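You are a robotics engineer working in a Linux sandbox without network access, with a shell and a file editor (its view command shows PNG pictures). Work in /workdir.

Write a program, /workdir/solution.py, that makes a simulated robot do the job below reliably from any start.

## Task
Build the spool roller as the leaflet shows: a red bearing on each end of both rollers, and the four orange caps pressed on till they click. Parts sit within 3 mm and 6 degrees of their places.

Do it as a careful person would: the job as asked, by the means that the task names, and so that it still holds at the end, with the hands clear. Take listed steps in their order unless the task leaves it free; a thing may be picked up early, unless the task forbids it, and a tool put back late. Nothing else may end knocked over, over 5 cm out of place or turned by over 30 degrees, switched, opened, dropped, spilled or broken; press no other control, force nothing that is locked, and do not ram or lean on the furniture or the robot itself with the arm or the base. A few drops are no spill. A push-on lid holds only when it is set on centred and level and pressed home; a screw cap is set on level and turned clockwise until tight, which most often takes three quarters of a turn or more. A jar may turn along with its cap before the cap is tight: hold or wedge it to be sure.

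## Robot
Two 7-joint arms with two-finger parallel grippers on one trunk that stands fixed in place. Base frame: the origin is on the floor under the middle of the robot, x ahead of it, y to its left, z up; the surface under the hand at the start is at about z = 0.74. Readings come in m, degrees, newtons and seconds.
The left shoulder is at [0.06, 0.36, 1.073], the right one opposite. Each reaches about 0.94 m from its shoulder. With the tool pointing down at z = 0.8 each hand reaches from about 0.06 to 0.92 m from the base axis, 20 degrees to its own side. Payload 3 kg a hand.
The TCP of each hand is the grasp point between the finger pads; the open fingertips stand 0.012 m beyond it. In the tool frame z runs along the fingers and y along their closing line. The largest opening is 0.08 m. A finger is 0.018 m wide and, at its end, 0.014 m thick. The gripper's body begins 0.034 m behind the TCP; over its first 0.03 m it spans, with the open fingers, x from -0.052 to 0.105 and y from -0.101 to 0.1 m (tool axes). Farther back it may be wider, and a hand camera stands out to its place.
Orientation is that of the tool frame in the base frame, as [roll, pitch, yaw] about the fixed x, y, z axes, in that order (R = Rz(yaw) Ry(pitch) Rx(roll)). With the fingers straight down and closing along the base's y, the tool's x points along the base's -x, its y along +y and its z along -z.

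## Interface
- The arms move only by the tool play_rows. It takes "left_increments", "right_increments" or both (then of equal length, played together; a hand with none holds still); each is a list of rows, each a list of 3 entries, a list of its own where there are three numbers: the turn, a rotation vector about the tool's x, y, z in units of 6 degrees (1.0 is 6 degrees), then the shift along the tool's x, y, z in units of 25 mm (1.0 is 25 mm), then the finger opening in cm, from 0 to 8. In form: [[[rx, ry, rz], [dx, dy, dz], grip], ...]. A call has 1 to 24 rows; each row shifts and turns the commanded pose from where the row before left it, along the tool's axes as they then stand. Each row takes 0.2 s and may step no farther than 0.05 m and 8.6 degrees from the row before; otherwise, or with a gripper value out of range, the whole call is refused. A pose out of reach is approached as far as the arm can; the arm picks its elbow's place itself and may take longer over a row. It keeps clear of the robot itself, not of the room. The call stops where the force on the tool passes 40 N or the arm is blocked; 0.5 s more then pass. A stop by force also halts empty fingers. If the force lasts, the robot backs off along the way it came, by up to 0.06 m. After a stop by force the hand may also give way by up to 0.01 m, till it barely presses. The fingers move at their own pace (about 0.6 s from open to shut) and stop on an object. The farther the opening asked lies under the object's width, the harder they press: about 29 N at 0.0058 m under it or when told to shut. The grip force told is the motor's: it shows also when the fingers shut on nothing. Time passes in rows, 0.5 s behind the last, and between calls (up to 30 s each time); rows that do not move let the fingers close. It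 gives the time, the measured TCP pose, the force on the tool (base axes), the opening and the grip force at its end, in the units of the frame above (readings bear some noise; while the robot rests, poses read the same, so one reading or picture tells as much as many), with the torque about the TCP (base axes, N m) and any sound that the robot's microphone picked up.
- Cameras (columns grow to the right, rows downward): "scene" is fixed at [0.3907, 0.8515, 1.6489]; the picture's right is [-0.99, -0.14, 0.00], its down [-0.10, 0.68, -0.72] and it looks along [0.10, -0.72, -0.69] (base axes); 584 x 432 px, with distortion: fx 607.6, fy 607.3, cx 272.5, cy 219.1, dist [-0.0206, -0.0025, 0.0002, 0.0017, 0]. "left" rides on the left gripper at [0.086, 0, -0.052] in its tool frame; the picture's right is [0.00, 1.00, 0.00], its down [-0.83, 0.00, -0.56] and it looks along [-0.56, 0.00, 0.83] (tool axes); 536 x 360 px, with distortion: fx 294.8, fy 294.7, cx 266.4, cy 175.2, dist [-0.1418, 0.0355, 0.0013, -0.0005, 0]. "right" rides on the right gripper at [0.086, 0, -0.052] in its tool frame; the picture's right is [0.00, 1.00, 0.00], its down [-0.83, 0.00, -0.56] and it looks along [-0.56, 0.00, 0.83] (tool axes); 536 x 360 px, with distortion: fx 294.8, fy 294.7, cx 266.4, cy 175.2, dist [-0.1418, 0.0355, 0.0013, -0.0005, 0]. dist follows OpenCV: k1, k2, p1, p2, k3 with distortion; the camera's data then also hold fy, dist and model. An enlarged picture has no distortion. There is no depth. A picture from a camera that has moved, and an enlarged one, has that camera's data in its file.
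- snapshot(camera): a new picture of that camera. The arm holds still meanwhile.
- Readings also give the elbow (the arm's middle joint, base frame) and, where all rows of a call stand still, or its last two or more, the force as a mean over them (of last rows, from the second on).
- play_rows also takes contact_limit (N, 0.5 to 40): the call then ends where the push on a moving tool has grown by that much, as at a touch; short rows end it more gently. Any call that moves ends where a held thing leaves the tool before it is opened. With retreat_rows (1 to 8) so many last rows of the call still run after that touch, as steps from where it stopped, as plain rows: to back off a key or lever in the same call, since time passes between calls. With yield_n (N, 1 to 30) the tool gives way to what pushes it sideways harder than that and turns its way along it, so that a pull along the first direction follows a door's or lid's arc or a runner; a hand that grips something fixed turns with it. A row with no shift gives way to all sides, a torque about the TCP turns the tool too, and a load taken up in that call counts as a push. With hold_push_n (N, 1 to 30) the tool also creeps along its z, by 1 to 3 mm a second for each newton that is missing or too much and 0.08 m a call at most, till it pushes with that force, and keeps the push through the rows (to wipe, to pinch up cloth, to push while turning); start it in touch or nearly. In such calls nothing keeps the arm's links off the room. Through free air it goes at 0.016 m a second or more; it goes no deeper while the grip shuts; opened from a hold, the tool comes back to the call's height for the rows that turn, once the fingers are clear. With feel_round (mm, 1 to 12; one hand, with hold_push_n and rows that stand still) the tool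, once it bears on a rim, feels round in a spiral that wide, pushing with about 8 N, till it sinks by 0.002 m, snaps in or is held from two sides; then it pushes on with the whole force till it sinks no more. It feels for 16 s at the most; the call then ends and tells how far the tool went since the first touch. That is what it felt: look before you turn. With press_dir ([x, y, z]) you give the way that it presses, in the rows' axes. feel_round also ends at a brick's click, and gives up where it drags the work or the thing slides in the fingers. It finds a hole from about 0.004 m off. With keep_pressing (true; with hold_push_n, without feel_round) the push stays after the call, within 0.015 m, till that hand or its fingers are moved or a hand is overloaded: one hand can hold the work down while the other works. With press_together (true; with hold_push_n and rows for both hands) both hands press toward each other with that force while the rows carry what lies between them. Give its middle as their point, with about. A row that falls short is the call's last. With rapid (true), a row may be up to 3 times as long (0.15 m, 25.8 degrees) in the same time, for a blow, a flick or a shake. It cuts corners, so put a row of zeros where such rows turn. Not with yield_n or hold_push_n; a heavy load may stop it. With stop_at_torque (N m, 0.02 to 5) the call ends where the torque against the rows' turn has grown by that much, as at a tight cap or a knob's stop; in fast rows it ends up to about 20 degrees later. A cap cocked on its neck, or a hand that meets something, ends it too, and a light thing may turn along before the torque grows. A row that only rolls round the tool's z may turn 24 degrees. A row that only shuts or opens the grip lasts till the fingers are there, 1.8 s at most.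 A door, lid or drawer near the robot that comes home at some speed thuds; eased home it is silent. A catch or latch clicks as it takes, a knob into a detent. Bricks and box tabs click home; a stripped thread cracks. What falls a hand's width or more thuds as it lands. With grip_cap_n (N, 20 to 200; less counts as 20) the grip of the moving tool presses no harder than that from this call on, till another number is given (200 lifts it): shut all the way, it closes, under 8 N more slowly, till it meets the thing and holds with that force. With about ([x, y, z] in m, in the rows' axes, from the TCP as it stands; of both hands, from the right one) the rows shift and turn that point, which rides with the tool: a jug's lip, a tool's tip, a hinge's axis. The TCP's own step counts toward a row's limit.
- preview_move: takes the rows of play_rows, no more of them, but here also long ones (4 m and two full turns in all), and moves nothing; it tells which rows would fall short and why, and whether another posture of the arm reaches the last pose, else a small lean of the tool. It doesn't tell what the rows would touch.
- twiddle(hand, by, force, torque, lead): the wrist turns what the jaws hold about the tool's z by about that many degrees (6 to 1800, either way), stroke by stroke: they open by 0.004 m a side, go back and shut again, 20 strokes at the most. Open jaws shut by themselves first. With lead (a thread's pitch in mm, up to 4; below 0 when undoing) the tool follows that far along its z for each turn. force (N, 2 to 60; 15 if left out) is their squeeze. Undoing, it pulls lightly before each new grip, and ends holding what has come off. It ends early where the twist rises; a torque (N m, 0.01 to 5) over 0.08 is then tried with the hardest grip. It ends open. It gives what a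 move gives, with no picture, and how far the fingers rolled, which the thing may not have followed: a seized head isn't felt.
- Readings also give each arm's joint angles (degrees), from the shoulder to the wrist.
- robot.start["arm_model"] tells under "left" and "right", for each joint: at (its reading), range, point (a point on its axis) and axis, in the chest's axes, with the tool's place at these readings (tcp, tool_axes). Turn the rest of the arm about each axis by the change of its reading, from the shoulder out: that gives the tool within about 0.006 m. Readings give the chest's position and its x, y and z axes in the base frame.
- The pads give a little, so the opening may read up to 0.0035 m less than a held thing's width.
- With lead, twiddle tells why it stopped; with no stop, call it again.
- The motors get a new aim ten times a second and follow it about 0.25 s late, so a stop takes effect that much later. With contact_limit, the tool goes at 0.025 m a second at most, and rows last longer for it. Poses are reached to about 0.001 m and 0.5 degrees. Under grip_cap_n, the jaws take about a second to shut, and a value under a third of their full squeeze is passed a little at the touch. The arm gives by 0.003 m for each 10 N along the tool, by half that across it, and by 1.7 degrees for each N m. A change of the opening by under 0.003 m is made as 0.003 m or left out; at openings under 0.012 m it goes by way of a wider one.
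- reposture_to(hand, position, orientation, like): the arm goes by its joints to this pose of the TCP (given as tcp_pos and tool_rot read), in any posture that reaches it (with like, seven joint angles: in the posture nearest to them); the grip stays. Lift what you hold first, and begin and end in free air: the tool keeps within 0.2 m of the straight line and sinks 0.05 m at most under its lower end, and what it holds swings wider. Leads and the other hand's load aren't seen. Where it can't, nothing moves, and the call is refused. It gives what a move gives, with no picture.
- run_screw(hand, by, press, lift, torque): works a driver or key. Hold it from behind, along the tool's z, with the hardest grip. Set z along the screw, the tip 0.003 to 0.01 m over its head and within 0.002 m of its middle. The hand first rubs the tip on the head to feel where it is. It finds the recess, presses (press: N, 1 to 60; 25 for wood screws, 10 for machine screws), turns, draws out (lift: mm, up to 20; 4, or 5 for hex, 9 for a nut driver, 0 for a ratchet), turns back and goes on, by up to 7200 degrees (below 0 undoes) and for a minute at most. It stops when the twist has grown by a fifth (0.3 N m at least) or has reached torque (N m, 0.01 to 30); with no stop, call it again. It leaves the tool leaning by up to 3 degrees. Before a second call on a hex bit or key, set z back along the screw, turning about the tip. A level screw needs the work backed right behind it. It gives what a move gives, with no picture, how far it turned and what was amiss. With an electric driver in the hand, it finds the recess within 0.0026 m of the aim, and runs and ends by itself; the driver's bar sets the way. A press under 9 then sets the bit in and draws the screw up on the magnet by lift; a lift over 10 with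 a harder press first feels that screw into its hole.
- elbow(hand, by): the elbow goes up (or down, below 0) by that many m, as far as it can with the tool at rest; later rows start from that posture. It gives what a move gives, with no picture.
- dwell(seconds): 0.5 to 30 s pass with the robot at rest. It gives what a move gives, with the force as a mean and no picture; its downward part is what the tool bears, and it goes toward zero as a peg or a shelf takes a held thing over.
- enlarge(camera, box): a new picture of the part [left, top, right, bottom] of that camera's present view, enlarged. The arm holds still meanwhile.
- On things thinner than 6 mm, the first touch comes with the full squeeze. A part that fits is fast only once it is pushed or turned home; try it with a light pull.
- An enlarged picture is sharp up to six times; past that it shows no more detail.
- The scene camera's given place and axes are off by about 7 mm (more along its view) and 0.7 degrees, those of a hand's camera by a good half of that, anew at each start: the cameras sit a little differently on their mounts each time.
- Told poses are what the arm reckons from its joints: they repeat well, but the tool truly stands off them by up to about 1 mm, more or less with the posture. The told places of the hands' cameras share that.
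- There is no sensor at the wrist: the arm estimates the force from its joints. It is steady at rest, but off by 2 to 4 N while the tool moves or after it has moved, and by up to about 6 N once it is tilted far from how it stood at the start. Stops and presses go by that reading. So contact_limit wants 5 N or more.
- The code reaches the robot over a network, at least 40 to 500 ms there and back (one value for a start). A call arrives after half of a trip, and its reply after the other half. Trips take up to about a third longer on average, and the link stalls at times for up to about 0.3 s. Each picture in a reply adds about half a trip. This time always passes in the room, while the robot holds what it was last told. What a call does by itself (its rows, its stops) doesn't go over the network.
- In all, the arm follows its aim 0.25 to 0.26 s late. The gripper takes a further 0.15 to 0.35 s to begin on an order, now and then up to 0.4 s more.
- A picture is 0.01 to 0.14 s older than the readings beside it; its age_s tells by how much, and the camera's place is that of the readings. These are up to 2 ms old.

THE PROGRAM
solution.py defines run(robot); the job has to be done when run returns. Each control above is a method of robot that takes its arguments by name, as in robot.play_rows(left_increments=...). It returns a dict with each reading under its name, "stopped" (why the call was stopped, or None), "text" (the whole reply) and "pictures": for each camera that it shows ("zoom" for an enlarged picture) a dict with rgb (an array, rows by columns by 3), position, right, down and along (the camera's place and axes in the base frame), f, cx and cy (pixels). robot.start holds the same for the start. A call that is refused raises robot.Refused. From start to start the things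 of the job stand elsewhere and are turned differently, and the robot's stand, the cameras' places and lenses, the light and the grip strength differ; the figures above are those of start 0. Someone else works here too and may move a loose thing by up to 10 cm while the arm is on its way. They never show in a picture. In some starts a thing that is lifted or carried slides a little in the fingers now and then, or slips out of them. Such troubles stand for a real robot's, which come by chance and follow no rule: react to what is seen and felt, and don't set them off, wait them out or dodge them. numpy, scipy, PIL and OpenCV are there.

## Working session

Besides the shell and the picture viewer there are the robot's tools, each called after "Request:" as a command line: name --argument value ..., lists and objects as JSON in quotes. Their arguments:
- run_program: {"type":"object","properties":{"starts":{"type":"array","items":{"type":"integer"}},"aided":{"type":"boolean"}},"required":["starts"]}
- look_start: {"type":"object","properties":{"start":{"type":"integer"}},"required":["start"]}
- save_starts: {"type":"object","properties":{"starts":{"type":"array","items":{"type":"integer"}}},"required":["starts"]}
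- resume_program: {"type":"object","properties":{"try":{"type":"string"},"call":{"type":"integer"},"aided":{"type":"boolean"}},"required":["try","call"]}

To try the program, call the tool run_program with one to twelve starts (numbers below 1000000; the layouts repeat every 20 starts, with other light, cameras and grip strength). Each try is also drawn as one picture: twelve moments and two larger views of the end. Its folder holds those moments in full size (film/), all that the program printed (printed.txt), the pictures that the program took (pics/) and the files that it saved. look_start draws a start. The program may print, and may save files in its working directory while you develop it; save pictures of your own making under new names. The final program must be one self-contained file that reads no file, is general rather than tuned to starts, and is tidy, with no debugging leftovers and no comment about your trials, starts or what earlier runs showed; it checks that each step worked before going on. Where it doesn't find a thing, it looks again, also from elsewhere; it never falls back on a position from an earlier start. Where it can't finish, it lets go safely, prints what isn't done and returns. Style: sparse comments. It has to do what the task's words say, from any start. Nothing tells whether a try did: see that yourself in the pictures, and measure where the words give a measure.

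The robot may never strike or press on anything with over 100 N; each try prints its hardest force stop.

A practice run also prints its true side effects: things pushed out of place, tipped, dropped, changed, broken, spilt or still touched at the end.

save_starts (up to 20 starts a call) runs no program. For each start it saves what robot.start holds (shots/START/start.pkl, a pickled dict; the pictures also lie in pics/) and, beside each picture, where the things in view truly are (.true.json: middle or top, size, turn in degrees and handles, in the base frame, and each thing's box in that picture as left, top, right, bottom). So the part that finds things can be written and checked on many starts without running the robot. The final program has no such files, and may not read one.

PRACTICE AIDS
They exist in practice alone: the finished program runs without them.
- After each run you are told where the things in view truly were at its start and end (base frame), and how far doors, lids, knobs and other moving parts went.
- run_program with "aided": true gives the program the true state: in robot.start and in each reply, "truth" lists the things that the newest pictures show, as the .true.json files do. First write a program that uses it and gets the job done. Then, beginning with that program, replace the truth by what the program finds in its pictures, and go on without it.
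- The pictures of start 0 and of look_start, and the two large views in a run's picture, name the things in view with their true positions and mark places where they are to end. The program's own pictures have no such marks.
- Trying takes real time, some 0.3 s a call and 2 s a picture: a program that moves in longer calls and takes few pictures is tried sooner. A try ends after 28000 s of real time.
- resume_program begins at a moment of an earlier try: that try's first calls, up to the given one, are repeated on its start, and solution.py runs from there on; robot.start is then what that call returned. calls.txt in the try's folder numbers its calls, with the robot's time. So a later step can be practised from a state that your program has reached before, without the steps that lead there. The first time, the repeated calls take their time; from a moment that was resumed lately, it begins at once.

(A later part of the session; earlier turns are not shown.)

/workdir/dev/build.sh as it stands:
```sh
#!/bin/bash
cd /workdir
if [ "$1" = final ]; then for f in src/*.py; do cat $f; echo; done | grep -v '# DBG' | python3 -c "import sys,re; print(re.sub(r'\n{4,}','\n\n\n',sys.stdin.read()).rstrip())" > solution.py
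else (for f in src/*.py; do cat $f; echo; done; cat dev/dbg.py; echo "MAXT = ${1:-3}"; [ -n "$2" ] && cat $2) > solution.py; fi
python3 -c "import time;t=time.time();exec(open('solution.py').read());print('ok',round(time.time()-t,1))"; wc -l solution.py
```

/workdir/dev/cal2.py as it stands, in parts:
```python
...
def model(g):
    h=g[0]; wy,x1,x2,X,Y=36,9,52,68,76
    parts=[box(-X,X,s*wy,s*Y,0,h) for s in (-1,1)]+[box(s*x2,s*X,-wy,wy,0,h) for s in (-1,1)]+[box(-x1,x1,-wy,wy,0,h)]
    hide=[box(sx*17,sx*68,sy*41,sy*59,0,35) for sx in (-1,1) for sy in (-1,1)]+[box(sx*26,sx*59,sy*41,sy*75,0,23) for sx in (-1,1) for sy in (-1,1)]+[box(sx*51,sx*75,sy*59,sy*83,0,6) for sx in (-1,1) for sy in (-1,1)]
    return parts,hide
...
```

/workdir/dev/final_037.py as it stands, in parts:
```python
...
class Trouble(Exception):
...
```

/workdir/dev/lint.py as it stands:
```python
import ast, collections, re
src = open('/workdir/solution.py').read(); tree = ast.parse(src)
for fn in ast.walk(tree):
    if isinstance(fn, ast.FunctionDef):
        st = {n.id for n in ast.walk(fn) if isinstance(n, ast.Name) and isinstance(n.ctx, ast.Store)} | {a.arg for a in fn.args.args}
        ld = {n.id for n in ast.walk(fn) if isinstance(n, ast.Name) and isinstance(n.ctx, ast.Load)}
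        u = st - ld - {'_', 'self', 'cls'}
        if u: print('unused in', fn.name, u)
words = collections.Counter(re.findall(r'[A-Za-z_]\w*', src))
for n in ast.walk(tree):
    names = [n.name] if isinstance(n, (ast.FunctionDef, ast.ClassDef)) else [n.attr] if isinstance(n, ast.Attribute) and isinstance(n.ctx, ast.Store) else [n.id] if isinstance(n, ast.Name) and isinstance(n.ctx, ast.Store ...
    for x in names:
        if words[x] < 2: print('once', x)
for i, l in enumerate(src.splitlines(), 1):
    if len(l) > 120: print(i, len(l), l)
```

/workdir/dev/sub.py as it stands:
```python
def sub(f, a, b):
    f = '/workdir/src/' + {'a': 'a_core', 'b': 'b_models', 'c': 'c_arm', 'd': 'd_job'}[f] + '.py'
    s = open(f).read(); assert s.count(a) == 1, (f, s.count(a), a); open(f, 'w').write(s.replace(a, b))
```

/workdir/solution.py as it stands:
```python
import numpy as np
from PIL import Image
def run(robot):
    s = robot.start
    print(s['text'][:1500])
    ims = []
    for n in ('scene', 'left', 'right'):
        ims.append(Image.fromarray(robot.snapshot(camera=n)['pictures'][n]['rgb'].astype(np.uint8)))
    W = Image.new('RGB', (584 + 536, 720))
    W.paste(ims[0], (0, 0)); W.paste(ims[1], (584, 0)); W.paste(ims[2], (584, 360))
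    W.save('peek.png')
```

```bash
cd /workdir/dev && python3 - <<'EOF'
from sub import sub
sub('c', """        \"\"\"An arm that is swung far round, or inward with its elbow, gets in its own or the other arm's way.\"\"\"
        return self.flipped or abs(self.joints[0]) > 75 or self.elbow[1] * self.side < 270
""", """        \"\"\"An arm that is swung far round, or has its elbow low or inward, gets in its own or the other's way.\"\"\"
        return self.flipped or abs(self.joints[0]) > 75 or abs(self.joints[1]) > 50 or self.elbow[1] * self.side < 270
""")
sub('d', "raise Trouble(f'the hands met before the {model.name} was reached')", "raise Trouble(f'the {taker.name} hand does not get around the {model.name}')")
EOF
cd .. && dev/build.sh final && python3 dev/lint.py; awk 'length>120' solution.py | wc -l; grep -n "DBG\|open(\|pickle\|truth\|log(" solution.py; cp solution.py dev/final_049.py; cp -r src dev/src_bak_049; diff dev/final_037.py solution.py
```

```text
ok 1.5
1466 solution.py
unused in solids {'view', 'T'}
once run
0
652a653
>         self.elbow, self.force = 1000 * np.array(reply[self.name + '_elbow']), reply[self.name + '_ft_force']
664a666,670
>     def cramped(self):
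>         """An arm that is swung far round, or has its elbow low or inward, gets in its own or the other's way."""
>         return self.flipped or abs(self.joints[0]) > 75 or abs(self.joints[1]) > 50 or self.elbow[1] * self.side < 270
> 
>     @property
753a760,761
>             if np.linalg.norm(self.force) > 12:
>                 raise Trouble(f'the {self.name} hand has met something')
754a763,764
>             if np.linalg.norm(error[:3]) > 15:
>                 break
784c794
<         self.touch(goal, 6)
---
>         self.touch(goal, 6, 4)
947c957
<             if anew or arm.flipped or abs(arm.joints[0]) > 75 or distance(arm.tool, home) > 5:
---
>             if anew or arm.cramped or distance(arm.tool, home) > 5:
1181c1191
<             path = arm.route(raised(tool, 12), terrain)
---
>             path = arm.route(raised(tool, 26), terrain)
1209a1220,1237
>     def meet(self, giver, taker, grasp):
>         """Offers the load again if it has turned so that the taking hand would have no room below."""
>         model, taker.opening = giver.load.model, grasp.opening
>         for _ in range(3):
>             planned = self.offer(giver, taker, grasp)
>             self.gauge_load(giver)
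>             place = giver.tool @ giver.load.place
>             if model is Bearing:
>                 place = spun(place, -planned[:3, 2])
>             take = min((place @ flip @ grasp.tool for flip in FLIPS), key=lambda T: abs(between(T, planned)[5]))
>             if np.linalg.norm(between(planned, take)[3:]) > 25:
>                 break
>             if self.terrain().clearance(apply(take, taker.points), 6) > 4:
>                 return place, take
>             taker.go(taker.tool @ shift(z=-30))
>             self.park(taker)
>         raise Trouble(f'the {model.name} has turned in the fingers')
> 
1214,1222c1242
<         taker.opening = grasp.opening
<         take = self.offer(giver, taker, grasp)
<         self.gauge_load(giver)
<         place = giver.tool @ giver.load.place
<         if model is Bearing:
<             place = spun(place, -take[:3, 2])
<         take = min((place @ flip @ grasp.tool for flip in FLIPS), key=lambda T: abs(between(T, take)[5]))
<         if np.linalg.norm(between(taker.tool, take)[3:]) > 25:
<             raise Trouble(f'the {model.name} has turned in the fingers')
---
>         place, take = self.meet(giver, taker, grasp)
1231c1251
<             raise Trouble(f'the hands met before the {model.name} was reached')
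---
>             raise Trouble(f'the {taker.name} hand does not get around the {model.name}')
1252c1272
<         if lean_of(goal(frame)) > 30:
---
>         if lean_of(goal(frame)) > 30 or self.terrain().clearance(apply(goal(frame), BODY_POINTS), 4) < 1:
```

Request:
run_program --starts '[2000,2001,2002,2003,2004,2005,2006,2007,2008,2009]'

```text
start 2000: the program ran to its end; ended at 540 s after 334 calls; force stops 0; side effects: none; picture: runs/049_start2000/film.png
truly, at the start (base frame, m): white roller middle [0.66, 0.125, 0.771], turned -178.0 degrees; white roller middle [0.66, -0.285, 0.771], turned -178.0 degrees; red ball bearing middle [0.585, 0.07, 0.765], turned -180.0 degrees; red ball bearing middle [0.585, 0.15, 0.765], turned -180.0 degrees; red ball bearing middle [0.585, -0.23, 0.765], turned -180.0 degrees; red ball bearing middle [0.585, -0.31, 0.765], turned -180.0 degrees; orange bearing cap middle [0.452, 0.064, 0.757], turned -158.0 degrees; orange bearing cap middle [0.489, 0.222, 0.758], turned 58.0 degrees; orange bearing cap middle [0.537, -0.241, 0.758], turned 161.0 degrees; orange bearing cap middle [0.486, -0.316, 0.758], turned -37.0 degrees; black roller frame middle [0.58, -0.08, 0.769], turned -90.0 degrees; spool roller kit board middle [0.58, -0.08, 0.753], turned -90.0 degrees; blue cloth middle [0.764, 0.365, 0.763], its own corners [[0.687, 0.389, 0.741], [0.694, 0.276, 0.747], [0.841, 0.399, 0.741], [0.748, 0.427, 0.758]], 21% lying open; leaflet middle [0.876, -0.1, 0.873], turned -106.0 degrees
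truly, at the end (base frame, m): white roller middle [0.622, -0.081, 0.78], turned 0.0 degrees; white roller middle [0.538, -0.079, 0.78], turned 180.0 degrees; red ball bearing middle [0.538, -0.031, 0.78], turned 176.0 degrees; red ball bearing middle [0.623, -0.031, 0.78], turned -9.0 degrees; red ball bearing middle [0.538, -0.129, 0.78], turned -169.0 degrees; red ball bearing middle [0.622, -0.129, 0.78], turned 153.0 degrees; orange bearing cap middle [0.538, -0.129, 0.787], turned 90.0 degrees; orange bearing cap middle [0.622, -0.129, 0.787], turned 89.0 degrees; orange bearing cap middle [0.622, -0.031, 0.787], turned -90.0 degrees; orange bearing cap middle [0.538, -0.03, 0.787], turned -90.0 degrees; black roller frame middle [0.58, -0.08, 0.769], turned -90.0 degrees; spool roller kit board middle [0.58, -0.08, 0.753], turned -90.0 degrees; blue cloth middle [0.764, 0.365, 0.763], its own corners [[0.687, 0.389, 0.741], [0.694, 0.276, 0.747], [0.841, 0.399, 0.741], [0.748, 0.427, 0.758]], 21% lying open; leaflet middle [0.876, -0.1, 0.873], turned -106.0 degrees
The spool roller is built.

start 2001: the program ran to its end; ended at 603 s after 375 calls; force stops 0; side effects: none; picture: runs/049_start2001/film.png
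truly, at the start (base frame, m): white roller middle [0.51, 0.075, 0.771], turned -178.0 degrees; white roller middle [0.51, -0.335, 0.771], turned -178.0 degrees; red ball bearing middle [0.435, 0.02, 0.765], turned 180.0 degrees; red ball bearing middle [0.435, 0.1, 0.765], turned 180.0 degrees; red ball bearing middle [0.435, -0.28, 0.765], turned 180.0 degrees; red ball bearing middle [0.435, -0.36, 0.765], turned 180.0 degrees; orange bearing cap middle [0.296, -0.131, 0.753], turned 179.0 degrees; orange bearing cap middle [0.417, 0.176, 0.758], turned 96.0 degrees; orange bearing cap middle [0.334, -0.289, 0.758], turned -88.0 degrees; orange bearing cap middle [0.31, -0.349, 0.758], turned 170.0 degrees; black roller frame middle [0.43, -0.13, 0.769], turned -90.0 degrees; spool roller kit board middle [0.43, -0.13, 0.753], turned -90.0 degrees; leaflet middle [0.716, -0.126, 0.873], turned -95.0 degrees
truly, at the end (base frame, m): white roller middle [0.388, -0.13, 0.78], turned -180.0 degrees; white roller middle [0.472, -0.13, 0.78], turned 0.0 degrees; red ball bearing middle [0.388, -0.082, 0.78], turned -167.0 degrees; red ball bearing middle [0.472, -0.081, 0.78], turned 1.0 degrees; red ball bearing middle [0.472, -0.18, 0.78], turned 177.0 degrees; red ball bearing middle [0.388, -0.18, 0.78], turned -173.0 degrees; orange bearing cap middle [0.388, -0.18, 0.787], turned 90.0 degrees; orange bearing cap middle [0.472, -0.18, 0.787], turned 90.0 degrees; orange bearing cap middle [0.472, -0.081, 0.787], turned -90.0 degrees; orange bearing cap middle [0.388, -0.081, 0.787], turned -90.0 degrees; black roller frame middle [0.43, -0.131, 0.769], turned -90.0 degrees; spool roller kit board middle [0.43, -0.13, 0.753], turned -90.0 degrees; leaflet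 middle [0.716, -0.126, 0.873], turned -95.0 degrees
Starting a step over: the right hand does not get around a cap.
The spool roller is built.

start 2002: the program ran to its end; ended at 537 s after 310 calls; force stops 0; side effects: none; picture: runs/049_start2002/film.png
truly, at the start (base frame, m): white roller middle [0.56, 0.175, 0.771], turned -178.0 degrees; white roller middle [0.56, -0.235, 0.771], turned -178.0 degrees; red ball bearing middle [0.485, 0.12, 0.765], turned -180.0 degrees; red ball bearing middle [0.485, 0.2, 0.765], turned -180.0 degrees; red ball bearing middle [0.485, -0.18, 0.765], turned -180.0 degrees; red ball bearing middle [0.485, -0.26, 0.765], turned -180.0 degrees; orange bearing cap middle [0.342, 0.083, 0.754], turned 180.0 degrees; orange bearing cap middle [0.355, 0.226, 0.758], turned -146.0 degrees; orange bearing cap middle [0.366, -0.189, 0.758], turned 179.0 degrees; orange bearing cap middle [0.333, -0.336, 0.753], turned 178.0 degrees; blue cloth middle [0.664, 0.415, 0.763], its own corners [[0.587, 0.438, 0.741], [0.594, 0.326, 0.747], [0.741, 0.449, 0.741], [0.648, 0.476, 0.758]], 21% lying open; leaflet middle [0.766, -0.143, 0.873], turned -102.0 degrees; black roller frame middle [0.48, -0.03, 0.769], turned -90.0 degrees; spool roller kit board middle [0.48, -0.03, 0.753], turned -90.0 degrees
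truly, at the end (base frame, m): white roller middle [0.438, -0.03, 0.78], turned 0.0 degrees; white roller middle [0.522, -0.03, 0.78], turned 0.0 degrees; red ball bearing middle [0.438, 0.019, 0.78], turned 0.0 degrees; red ball bearing middle [0.522, 0.019, 0.78], turned 0.0 degrees; red ball bearing middle [0.522, -0.08, 0.78], turned 179.0 degrees; red ball bearing middle [0.438, -0.08, 0.78], turned -175.0 degrees; orange bearing cap middle [0.438, -0.08, 0.787], turned 90.0 degrees; orange bearing cap middle [0.522, -0.08, 0.787], turned 90.0 degrees; orange bearing cap middle [0.522, 0.019, 0.787], turned -90.0 degrees; orange bearing cap middle [0.438, 0.019, 0.787], turned -90.0 degrees; blue cloth middle [0.664, 0.415, 0.763], its own corners [[0.587, 0.438, 0.741], [0.594, 0.326, 0.747], [0.741, 0.449, 0.741], [0.648, 0.476, 0.758]], 21% lying open; leaflet middle [0.766, -0.143, 0.873], turned -102.0 degrees; black roller frame middle [0.48, -0.031, 0.769], turned -90.0 degrees; spool roller kit board middle [0.48, -0.03, 0.753], turned -90.0 degrees
The spool roller is built.

start 2003: the program ran to its end; ended at 568 s after 320 calls; force stops 0; side effects: none; picture: runs/049_start2003/film.png
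truly, at the start (base frame, m): white roller middle [0.51, 0.125, 0.771], turned -177.0 degrees; white roller middle [0.51, -0.285, 0.771], turned -177.0 degrees; red ball bearing middle [0.435, 0.07, 0.765], turned -179.0 degrees; red ball bearing middle [0.435, 0.15, 0.765], turned -179.0 degrees; red ball bearing middle [0.435, -0.23, 0.765], turned -179.0 degrees; red ball bearing middle [0.435, -0.31, 0.765], turned -179.0 degrees; orange bearing cap middle [0.309, 0.083, 0.758], turned 171.0 degrees; orange bearing cap middle [0.435, 0.181, 0.758], turned 82.0 degrees; orange bearing cap middle [0.28, -0.239, 0.752], turned 142.0 degrees; orange bearing cap middle [0.324, -0.314, 0.758], turned 121.0 degrees; leaflet middle [0.722, 0.007, 0.873], turned -82.0 degrees; blue cloth middle [0.614, 0.365, 0.763], its own corners [[0.537, 0.389, 0.741], [0.544, 0.276, 0.747], [0.691, 0.399, 0.741], [0.598, 0.427, 0.758]], 21% lying open; black roller frame middle [0.43, -0.08, 0.769], turned -90.0 degrees; spool roller kit board middle [0.43, -0.08, 0.753], turned -90.0 degrees
truly, at the end (base frame, m): white roller middle [0.388, -0.081, 0.78], turned 1.0 degrees; white roller middle [0.472, -0.079, 0.78], turned -180.0 degrees; red ball bearing middle [0.388, -0.031, 0.78], turned -23.0 degrees; red ball bearing middle [0.389, -0.129, 0.78], turned 148.0 degrees; red ball bearing middle [0.472, -0.129, 0.78], turned -177.0 degrees; orange bearing cap middle [0.472, -0.129, 0.787], turned 90.0 degrees; orange bearing cap middle [0.388, -0.13, 0.787], turned 90.0 degrees; orange bearing cap middle [0.388, -0.031, 0.787], turned -90.0 degrees; orange bearing cap middle [0.472, -0.03, 0.787], turned -90.0 degrees; leaflet middle [0.722, 0.007, 0.873], turned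 -82.0 degrees; blue cloth middle [0.614, 0.365, 0.763], its own corners [[0.537, 0.389, 0.741], [0.544, 0.276, 0.747], [0.691, 0.399, 0.741], [0.598, 0.427, 0.758]], 21% lying open; black roller frame middle [0.43, -0.08, 0.769], turned -90.0 degrees; spool roller kit board middle [0.43, -0.08, 0.753], turned -90.0 degrees
The spool roller is built.

start 2004: the program ran to its end; ended at 504 s after 310 calls; force stops 0; side effects: none; picture: runs/049_start2004/film.png
truly, at the start (base frame, m): white roller middle [0.61, 0.275, 0.771], turned -178.0 degrees; white roller middle [0.61, -0.135, 0.771], turned -178.0 degrees; red ball bearing middle [0.535, 0.22, 0.765], turned 180.0 degrees; red ball bearing middle [0.535, 0.3, 0.765], turned 180.0 degrees; red ball bearing middle [0.535, -0.08, 0.765], turned 180.0 degrees; red ball bearing middle [0.535, -0.16, 0.765], turned 180.0 degrees; orange bearing cap middle [0.451, 0.187, 0.758], turned 21.0 degrees; orange bearing cap middle [0.442, 0.327, 0.758], turned -132.0 degrees; orange bearing cap middle [0.481, -0.095, 0.758], turned -151.0 degrees; orange bearing cap middle [0.487, -0.209, 0.758], turned 12.0 degrees; black roller frame middle [0.53, 0.07, 0.769], turned -90.0 degrees; spool roller kit board middle [0.53, 0.07, 0.753], turned -90.0 degrees; leaflet middle [0.795, -0.01, 0.873], turned -92.0 degrees; blue cloth middle [0.714, 0.515, 0.763], its own corners [[0.637, 0.539, 0.741], [0.644, 0.426, 0.747], [0.791, 0.549, 0.741], [0.698, 0.577, 0.758]], 21% lying open
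truly, at the end (base frame, m): white roller middle [0.488, 0.07, 0.78], turned 0.0 degrees; white roller middle [0.572, 0.07, 0.78], turned 0.0 degrees; red ball bearing middle [0.488, 0.119, 0.78], turned -1.0 degrees; red ball bearing middle [0.572, 0.119, 0.78], turned -2.0 degrees; red ball bearing middle [0.488, 0.02, 0.78], turned 170.0 degrees; orange bearing cap middle [0.488, 0.02, 0.787], turned 90.0 degrees; orange bearing cap middle [0.572, 0.02, 0.787], turned 90.0 degrees; orange bearing cap middle [0.488, 0.119, 0.787], turned -90.0 degrees; orange bearing cap middle [0.572, 0.119, 0.787], turned -90.0 degrees; black roller frame middle [0.53, 0.07, 0.769], turned -90.0 degrees; spool roller kit board middle [0.53, 0.07, 0.753], turned -90.0 degrees; leaflet middle [0.795, -0.01, 0.873], turned -92.0 degrees; blue cloth middle [0.714, 0.515, 0.763], its own corners [[0.637, 0.539, 0.741], [0.644, 0.426, 0.747], [0.791, 0.549, 0.741], [0.698, 0.577, 0.758]], 21% lying open
The spool roller is built.

start 2005: the program ran to its end; ended at 524 s after 312 calls; force stops 0; side effects: none; picture: runs/049_start2005/film.png
truly, at the start (base frame, m): white roller middle [0.61, 0.125, 0.771], turned -178.0 degrees; white roller middle [0.61, -0.285, 0.771], turned -178.0 degrees; red ball bearing middle [0.535, 0.07, 0.765], turned 180.0 degrees; red ball bearing middle [0.535, 0.15, 0.765], turned 180.0 degrees; red ball bearing middle [0.535, -0.23, 0.765], turned 180.0 degrees; red ball bearing middle [0.535, -0.31, 0.765], turned 180.0 degrees; orange bearing cap middle [0.519, 0.021, 0.758], turned 89.0 degrees; orange bearing cap middle [0.434, 0.166, 0.758], turned -76.0 degrees; orange bearing cap middle [0.422, -0.24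, 0.758], turned 6.0 degrees; orange bearing cap middle [0.481, -0.345, 0.758], turned 85.0 degrees; black roller frame middle [0.53, -0.08, 0.769], turned -90.0 degrees; blue cloth middle [0.714, 0.365, 0.763], its own corners [[0.637, 0.389, 0.741], [0.644, 0.276, 0.747], [0.791, 0.399, 0.741], [0.698, 0.427, 0.758]], 21% lying open; spool roller kit board middle [0.53, -0.08, 0.753], turned -90.0 degrees; leaflet middle [0.824, -0.135, 0.873], turned -84.0 degrees
truly, at the end (base frame, m): white roller middle [0.488, -0.079, 0.78], turned 180.0 degrees; white roller middle [0.572, -0.079, 0.78], turned 0.0 degrees; red ball bearing middle [0.488, -0.031, 0.78], turned -2.0 degrees; red ball bearing middle [0.572, -0.031, 0.78], turned 2.0 degrees; red ball bearing middle [0.488, -0.13, 0.78], turned -1.0 degrees; red ball bearing middle [0.572, -0.129, 0.78], turned 174.0 degrees; orange bearing cap middle [0.488, -0.129, 0.787], turned 90.0 degrees; orange bearing cap middle [0.572, -0.13, 0.787], turned 90.0 degrees; orange bearing cap middle [0.488, -0.031, 0.787], turned -90.0 degrees; orange bearing cap middle [0.572, -0.031, 0.787], turned -90.0 degrees; black roller frame middle [0.53, -0.08, 0.769], turned -90.0 degrees; blue cloth middle [0.714, 0.365, 0.763], its own corners [[0.637, 0.389, 0.741], [0.644, 0.276, 0.747], [0.791, 0.399, 0.741], [0.698, 0.427, 0.758]], 21% lying open; spool roller kit board middle [0.53, -0.08, 0.753], turned -90.0 degrees; leaflet middle [0.824, -0.135, 0.873], turned -84.0 degrees
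The spool roller is built.

start 2006: the program ran to its end; ended at 620 s after 427 calls; force stops 0; side effects: none; picture: runs/049_start2006/film.png
truly, at the start (base frame, m): white roller middle [0.66, 0.175, 0.771], turned -179.0 degrees; white roller middle [0.66, -0.235, 0.771], turned -179.0 degrees; red ball bearing middle [0.585, 0.12, 0.765], turned 179.0 degrees; red ball bearing middle [0.585, 0.2, 0.765], turned 179.0 degrees; red ball bearing middle [0.585, -0.18, 0.765], turned 179.0 degrees; red ball bearing middle [0.585, -0.26, 0.765], turned 179.0 degrees; orange bearing cap middle [0.462, 0.074, 0.758], turned 129.0 degrees; orange bearing cap middle [0.445, 0.263, 0.755], turned 180.0 degrees; orange bearing cap middle [0.5, -0.195, 0.758], turned 176.0 degrees; orange bearing cap middle [0.623, -0.276, 0.758], turned 177.0 degrees; black roller frame middle [0.58, -0.03, 0.769], turned -90.0 degrees; spool roller kit board middle [0.58, -0.03, 0.753], turned -90.0 degrees; blue cloth middle [0.764, 0.415, 0.763], its own corners [[0.687, 0.438, 0.741], [0.694, 0.326, 0.747], [0.841, 0.449, 0.741], [0.748, 0.476, 0.758]], 21% lying open
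truly, at the end (base frame, m): white roller middle [0.538, -0.028, 0.78], turned 0.0 degrees; white roller middle [0.622, -0.029, 0.78], turned 0.0 degrees; red ball bearing middle [0.622, 0.02, 0.78], turned 0.0 degrees; red ball bearing middle [0.538, 0.02, 0.78], turned -2.0 degrees; red ball bearing middle [0.622, -0.079, 0.78], turned 164.0 degrees; red ball bearing middle [0.538, -0.078, 0.78], turned 172.0 degrees; orange bearing cap middle [0.622, -0.079, 0.787], turned 90.0 degrees; orange bearing cap middle [0.538, -0.079, 0.787], turned 90.0 degrees; orange bearing cap middle [0.538, 0.02, 0.787], turned -90.0 degrees; orange bearing cap middle [0.622, 0.02, 0.787], turned -90.0 degrees; black roller frame middle [0.58, -0.029, 0.769], turned -90.0 degrees; spool roller kit board middle [0.58, -0.03, 0.753], turned -90.0 degrees; blue cloth middle [0.764, 0.415, 0.763], its own corners [[0.687, 0.438, 0.741], [0.694, 0.326, 0.747], [0.841, 0.449, 0.741], [0.748, 0.476, 0.758]], 21% lying open
Starting a step over: the left hand missed a cap.
Starting a step over: the left hand does not get around the cap.
The spool roller is built.

start 2007: the program ran to its end; ended at 434 s after 289 calls; force stops 0; side effects: none; picture: runs/049_start2007/film.png
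truly, at the start (base frame, m): white roller middle [0.56, 0.075, 0.771], turned -179.0 degrees; white roller middle [0.56, -0.335, 0.771], turned -179.0 degrees; red ball bearing middle [0.485, 0.02, 0.765], turned 179.0 degrees; red ball bearing middle [0.485, 0.1, 0.765], turned 179.0 degrees; red ball bearing middle [0.485, -0.28, 0.765], turned 179.0 degrees; red ball bearing middle [0.485, -0.36, 0.765], turned 179.0 degrees; orange bearing cap middle [0.387, 0.019, 0.758], turned -164.0 degrees; orange bearing cap middle [0.318, 0.188, 0.746], turned 174.0 degrees; orange bearing cap middle [0.422, -0.294, 0.758], turned -52.0 degrees; orange bearing cap middle [0.441, -0.393, 0.758], turned 107.0 degrees; black roller frame middle [0.48, -0.13, 0.769], turned -90.0 degrees; spool roller kit board middle [0.48, -0.13, 0.753], turned -90.0 degrees; blue cloth middle [0.664, 0.315, 0.763], its own corners [[0.587, 0.339, 0.741], [0.594, 0.226, 0.747], [0.741, 0.349, 0.741], [0.648, 0.377, 0.758]], 21% lying open; leaflet middle [0.766, -0.18, 0.873], turned -80.0 degrees
truly, at the end (base frame, m): white roller middle [0.438, -0.129, 0.78], turned 0.0 degrees; white roller middle [0.522, -0.129, 0.78], turned 0.0 degrees; red ball bearing middle [0.521, -0.081, 0.78], turned -56.0 degrees; red ball bearing middle [0.437, -0.081, 0.78], turned -1.0 degrees; red ball bearing middle [0.522, -0.179, 0.78], turned 55.0 degrees; red ball bearing middle [0.438, -0.179, 0.78], turned 174.0 degrees; orange bearing cap middle [0.522, -0.179, 0.787], turned 90.0 degrees; orange bearing cap middle [0.438, -0.179, 0.787], turned 90.0 degrees; orange bearing cap middle [0.438, -0.081, 0.787], turned -90.0 degrees; orange bearing cap middle [0.522, -0.081, 0.787], turned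 -90.0 degrees; black roller frame middle [0.48, -0.13, 0.769], turned -90.0 degrees; spool roller kit board middle [0.48, -0.13, 0.753], turned -90.0 degrees; blue cloth middle [0.664, 0.315, 0.763], its own corners [[0.587, 0.339, 0.741], [0.594, 0.226, 0.747], [0.741, 0.349, 0.741], [0.648, 0.377, 0.758]], 21% lying open; leaflet middle [0.766, -0.18, 0.873], turned -80.0 degrees
The spool roller is built.

start 2008: the program ran to its end; ended at 466 s after 300 calls; force stops 0; side effects: none; picture: runs/049_start2008/film.png
truly, at the start (base frame, m): white roller middle [0.56, 0.225, 0.771], turned -178.0 degrees; white roller middle [0.56, -0.185, 0.771], turned -178.0 degrees; red ball bearing middle [0.485, 0.17, 0.765], turned -179.0 degrees; red ball bearing middle [0.485, 0.25, 0.765], turned -179.0 degrees; red ball bearing middle [0.485, -0.13, 0.765], turned -179.0 degrees; red ball bearing middle [0.485, -0.21, 0.765], turned -179.0 degrees; orange bearing cap middle [0.524, 0.138, 0.758], turned 107.0 degrees; orange bearing cap middle [0.437, 0.307, 0.758], turned 136.0 degrees; orange bearing cap middle [0.41, -0.13, 0.764], turned -90.0 degrees; orange bearing cap middle [0.34, -0.222, 0.754], turned 180.0 degrees; blue cloth middle [0.664, 0.465, 0.763], its own corners [[0.587, 0.489, 0.741], [0.594, 0.376, 0.747], [0.741, 0.499, 0.741], [0.648, 0.527, 0.758]], 21% lying open; leaflet middle [0.766, 0.144, 0.873], turned -96.0 degrees; black roller frame middle [0.48, 0.02, 0.769], turned -90.0 degrees; spool roller kit board middle [0.48, 0.02, 0.753], turned -90.0 degrees
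truly, at the end (base frame, m): white roller middle [0.438, 0.021, 0.78], turned 0.0 degrees; white roller middle [0.522, 0.021, 0.78], turned 0.0 degrees; red ball bearing middle [0.438, 0.069, 0.78], turned -2.0 degrees; red ball bearing middle [0.522, 0.07, 0.78], turned -1.0 degrees; red ball bearing middle [0.438, -0.029, 0.78], turned 172.0 degrees; orange bearing cap middle [0.522, 0.07, 0.787], turned -90.0 degrees; orange bearing cap middle [0.438, -0.029, 0.787], turned 90.0 degrees; orange bearing cap middle [0.522, -0.029, 0.787], turned -90.0 degrees; orange bearing cap middle [0.438, 0.07, 0.787], turned -90.0 degrees; blue cloth middle [0.664, 0.465, 0.763], its own corners [[0.587, 0.489, 0.741], [0.594, 0.376, 0.747], [0.741, 0.499, 0.741], [0.648, 0.527, 0.758]], 21% lying open; leaflet middle [0.766, 0.144, 0.873], turned -96.0 degrees; black roller frame middle [0.48, 0.02, 0.769], turned -90.0 degrees; spool roller kit board middle [0.48, 0.02, 0.753], turned -90.0 degrees
The spool roller is built.

start 2009: the program ran to its end; ended at 490 s after 313 calls; force stops 0; side effects: none; picture: runs/049_start2009/film.png
truly, at the start (base frame, m): white roller middle [0.56, 0.175, 0.771], turned -179.0 degrees; white roller middle [0.56, -0.235, 0.771], turned -179.0 degrees; red ball bearing middle [0.485, 0.12, 0.765], turned 179.0 degrees; red ball bearing middle [0.485, 0.2, 0.765], turned 179.0 degrees; red ball bearing middle [0.485, -0.18, 0.765], turned 179.0 degrees; red ball bearing middle [0.485, -0.26, 0.765], turned 179.0 degrees; orange bearing cap middle [0.367, 0.09, 0.758], turned -119.0 degrees; orange bearing cap middle [0.511, 0.294, 0.757], turned 90.0 degrees; orange bearing cap middle [0.381, -0.183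, 0.758], turned -48.0 degrees; orange bearing cap middle [0.496, -0.287, 0.758], turned 91.0 degrees; black roller frame middle [0.48, -0.03, 0.769], turned -90.0 degrees; spool roller kit board middle [0.48, -0.03, 0.753], turned -90.0 degrees; leaflet middle [0.767, 0.04, 0.873], turned -97.0 degrees; blue cloth middle [0.664, 0.415, 0.763], its own corners [[0.587, 0.439, 0.741], [0.594, 0.326, 0.747], [0.741, 0.449, 0.741], [0.648, 0.477, 0.758]], 21% lying open
truly, at the end (base frame, m): white roller middle [0.438, -0.029, 0.78], turned 0.0 degrees; white roller middle [0.522, -0.029, 0.78], turned 0.0 degrees; red ball bearing middle [0.438, 0.019, 0.78], turned -1.0 degrees; red ball bearing middle [0.522, 0.019, 0.78], turned -1.0 degrees; red ball bearing middle [0.522, -0.079, 0.78], turned 171.0 degrees; red ball bearing middle [0.438, -0.08, 0.78], turned 179.0 degrees; orange bearing cap middle [0.522, -0.079, 0.787], turned 90.0 degrees; orange bearing cap middle [0.438, -0.08, 0.787], turned 90.0 degrees; orange bearing cap middle [0.438, 0.019, 0.787], turned -90.0 degrees; orange bearing cap middle [0.522, 0.019, 0.787], turned -90.0 degrees; black roller frame middle [0.48, -0.03, 0.769], turned -90.0 degrees; spool roller kit board middle [0.48, -0.03, 0.753], turned -90.0 degrees; leaflet middle [0.767, 0.04, 0.873], turned -97.0 degrees; blue cloth middle [0.664, 0.415, 0.763], its own corners [[0.587, 0.439, 0.741], [0.594, 0.326, 0.747], [0.741, 0.449, 0.741], [0.648, 0.477, 0.758]], 21% lying open
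The spool roller is built.
```

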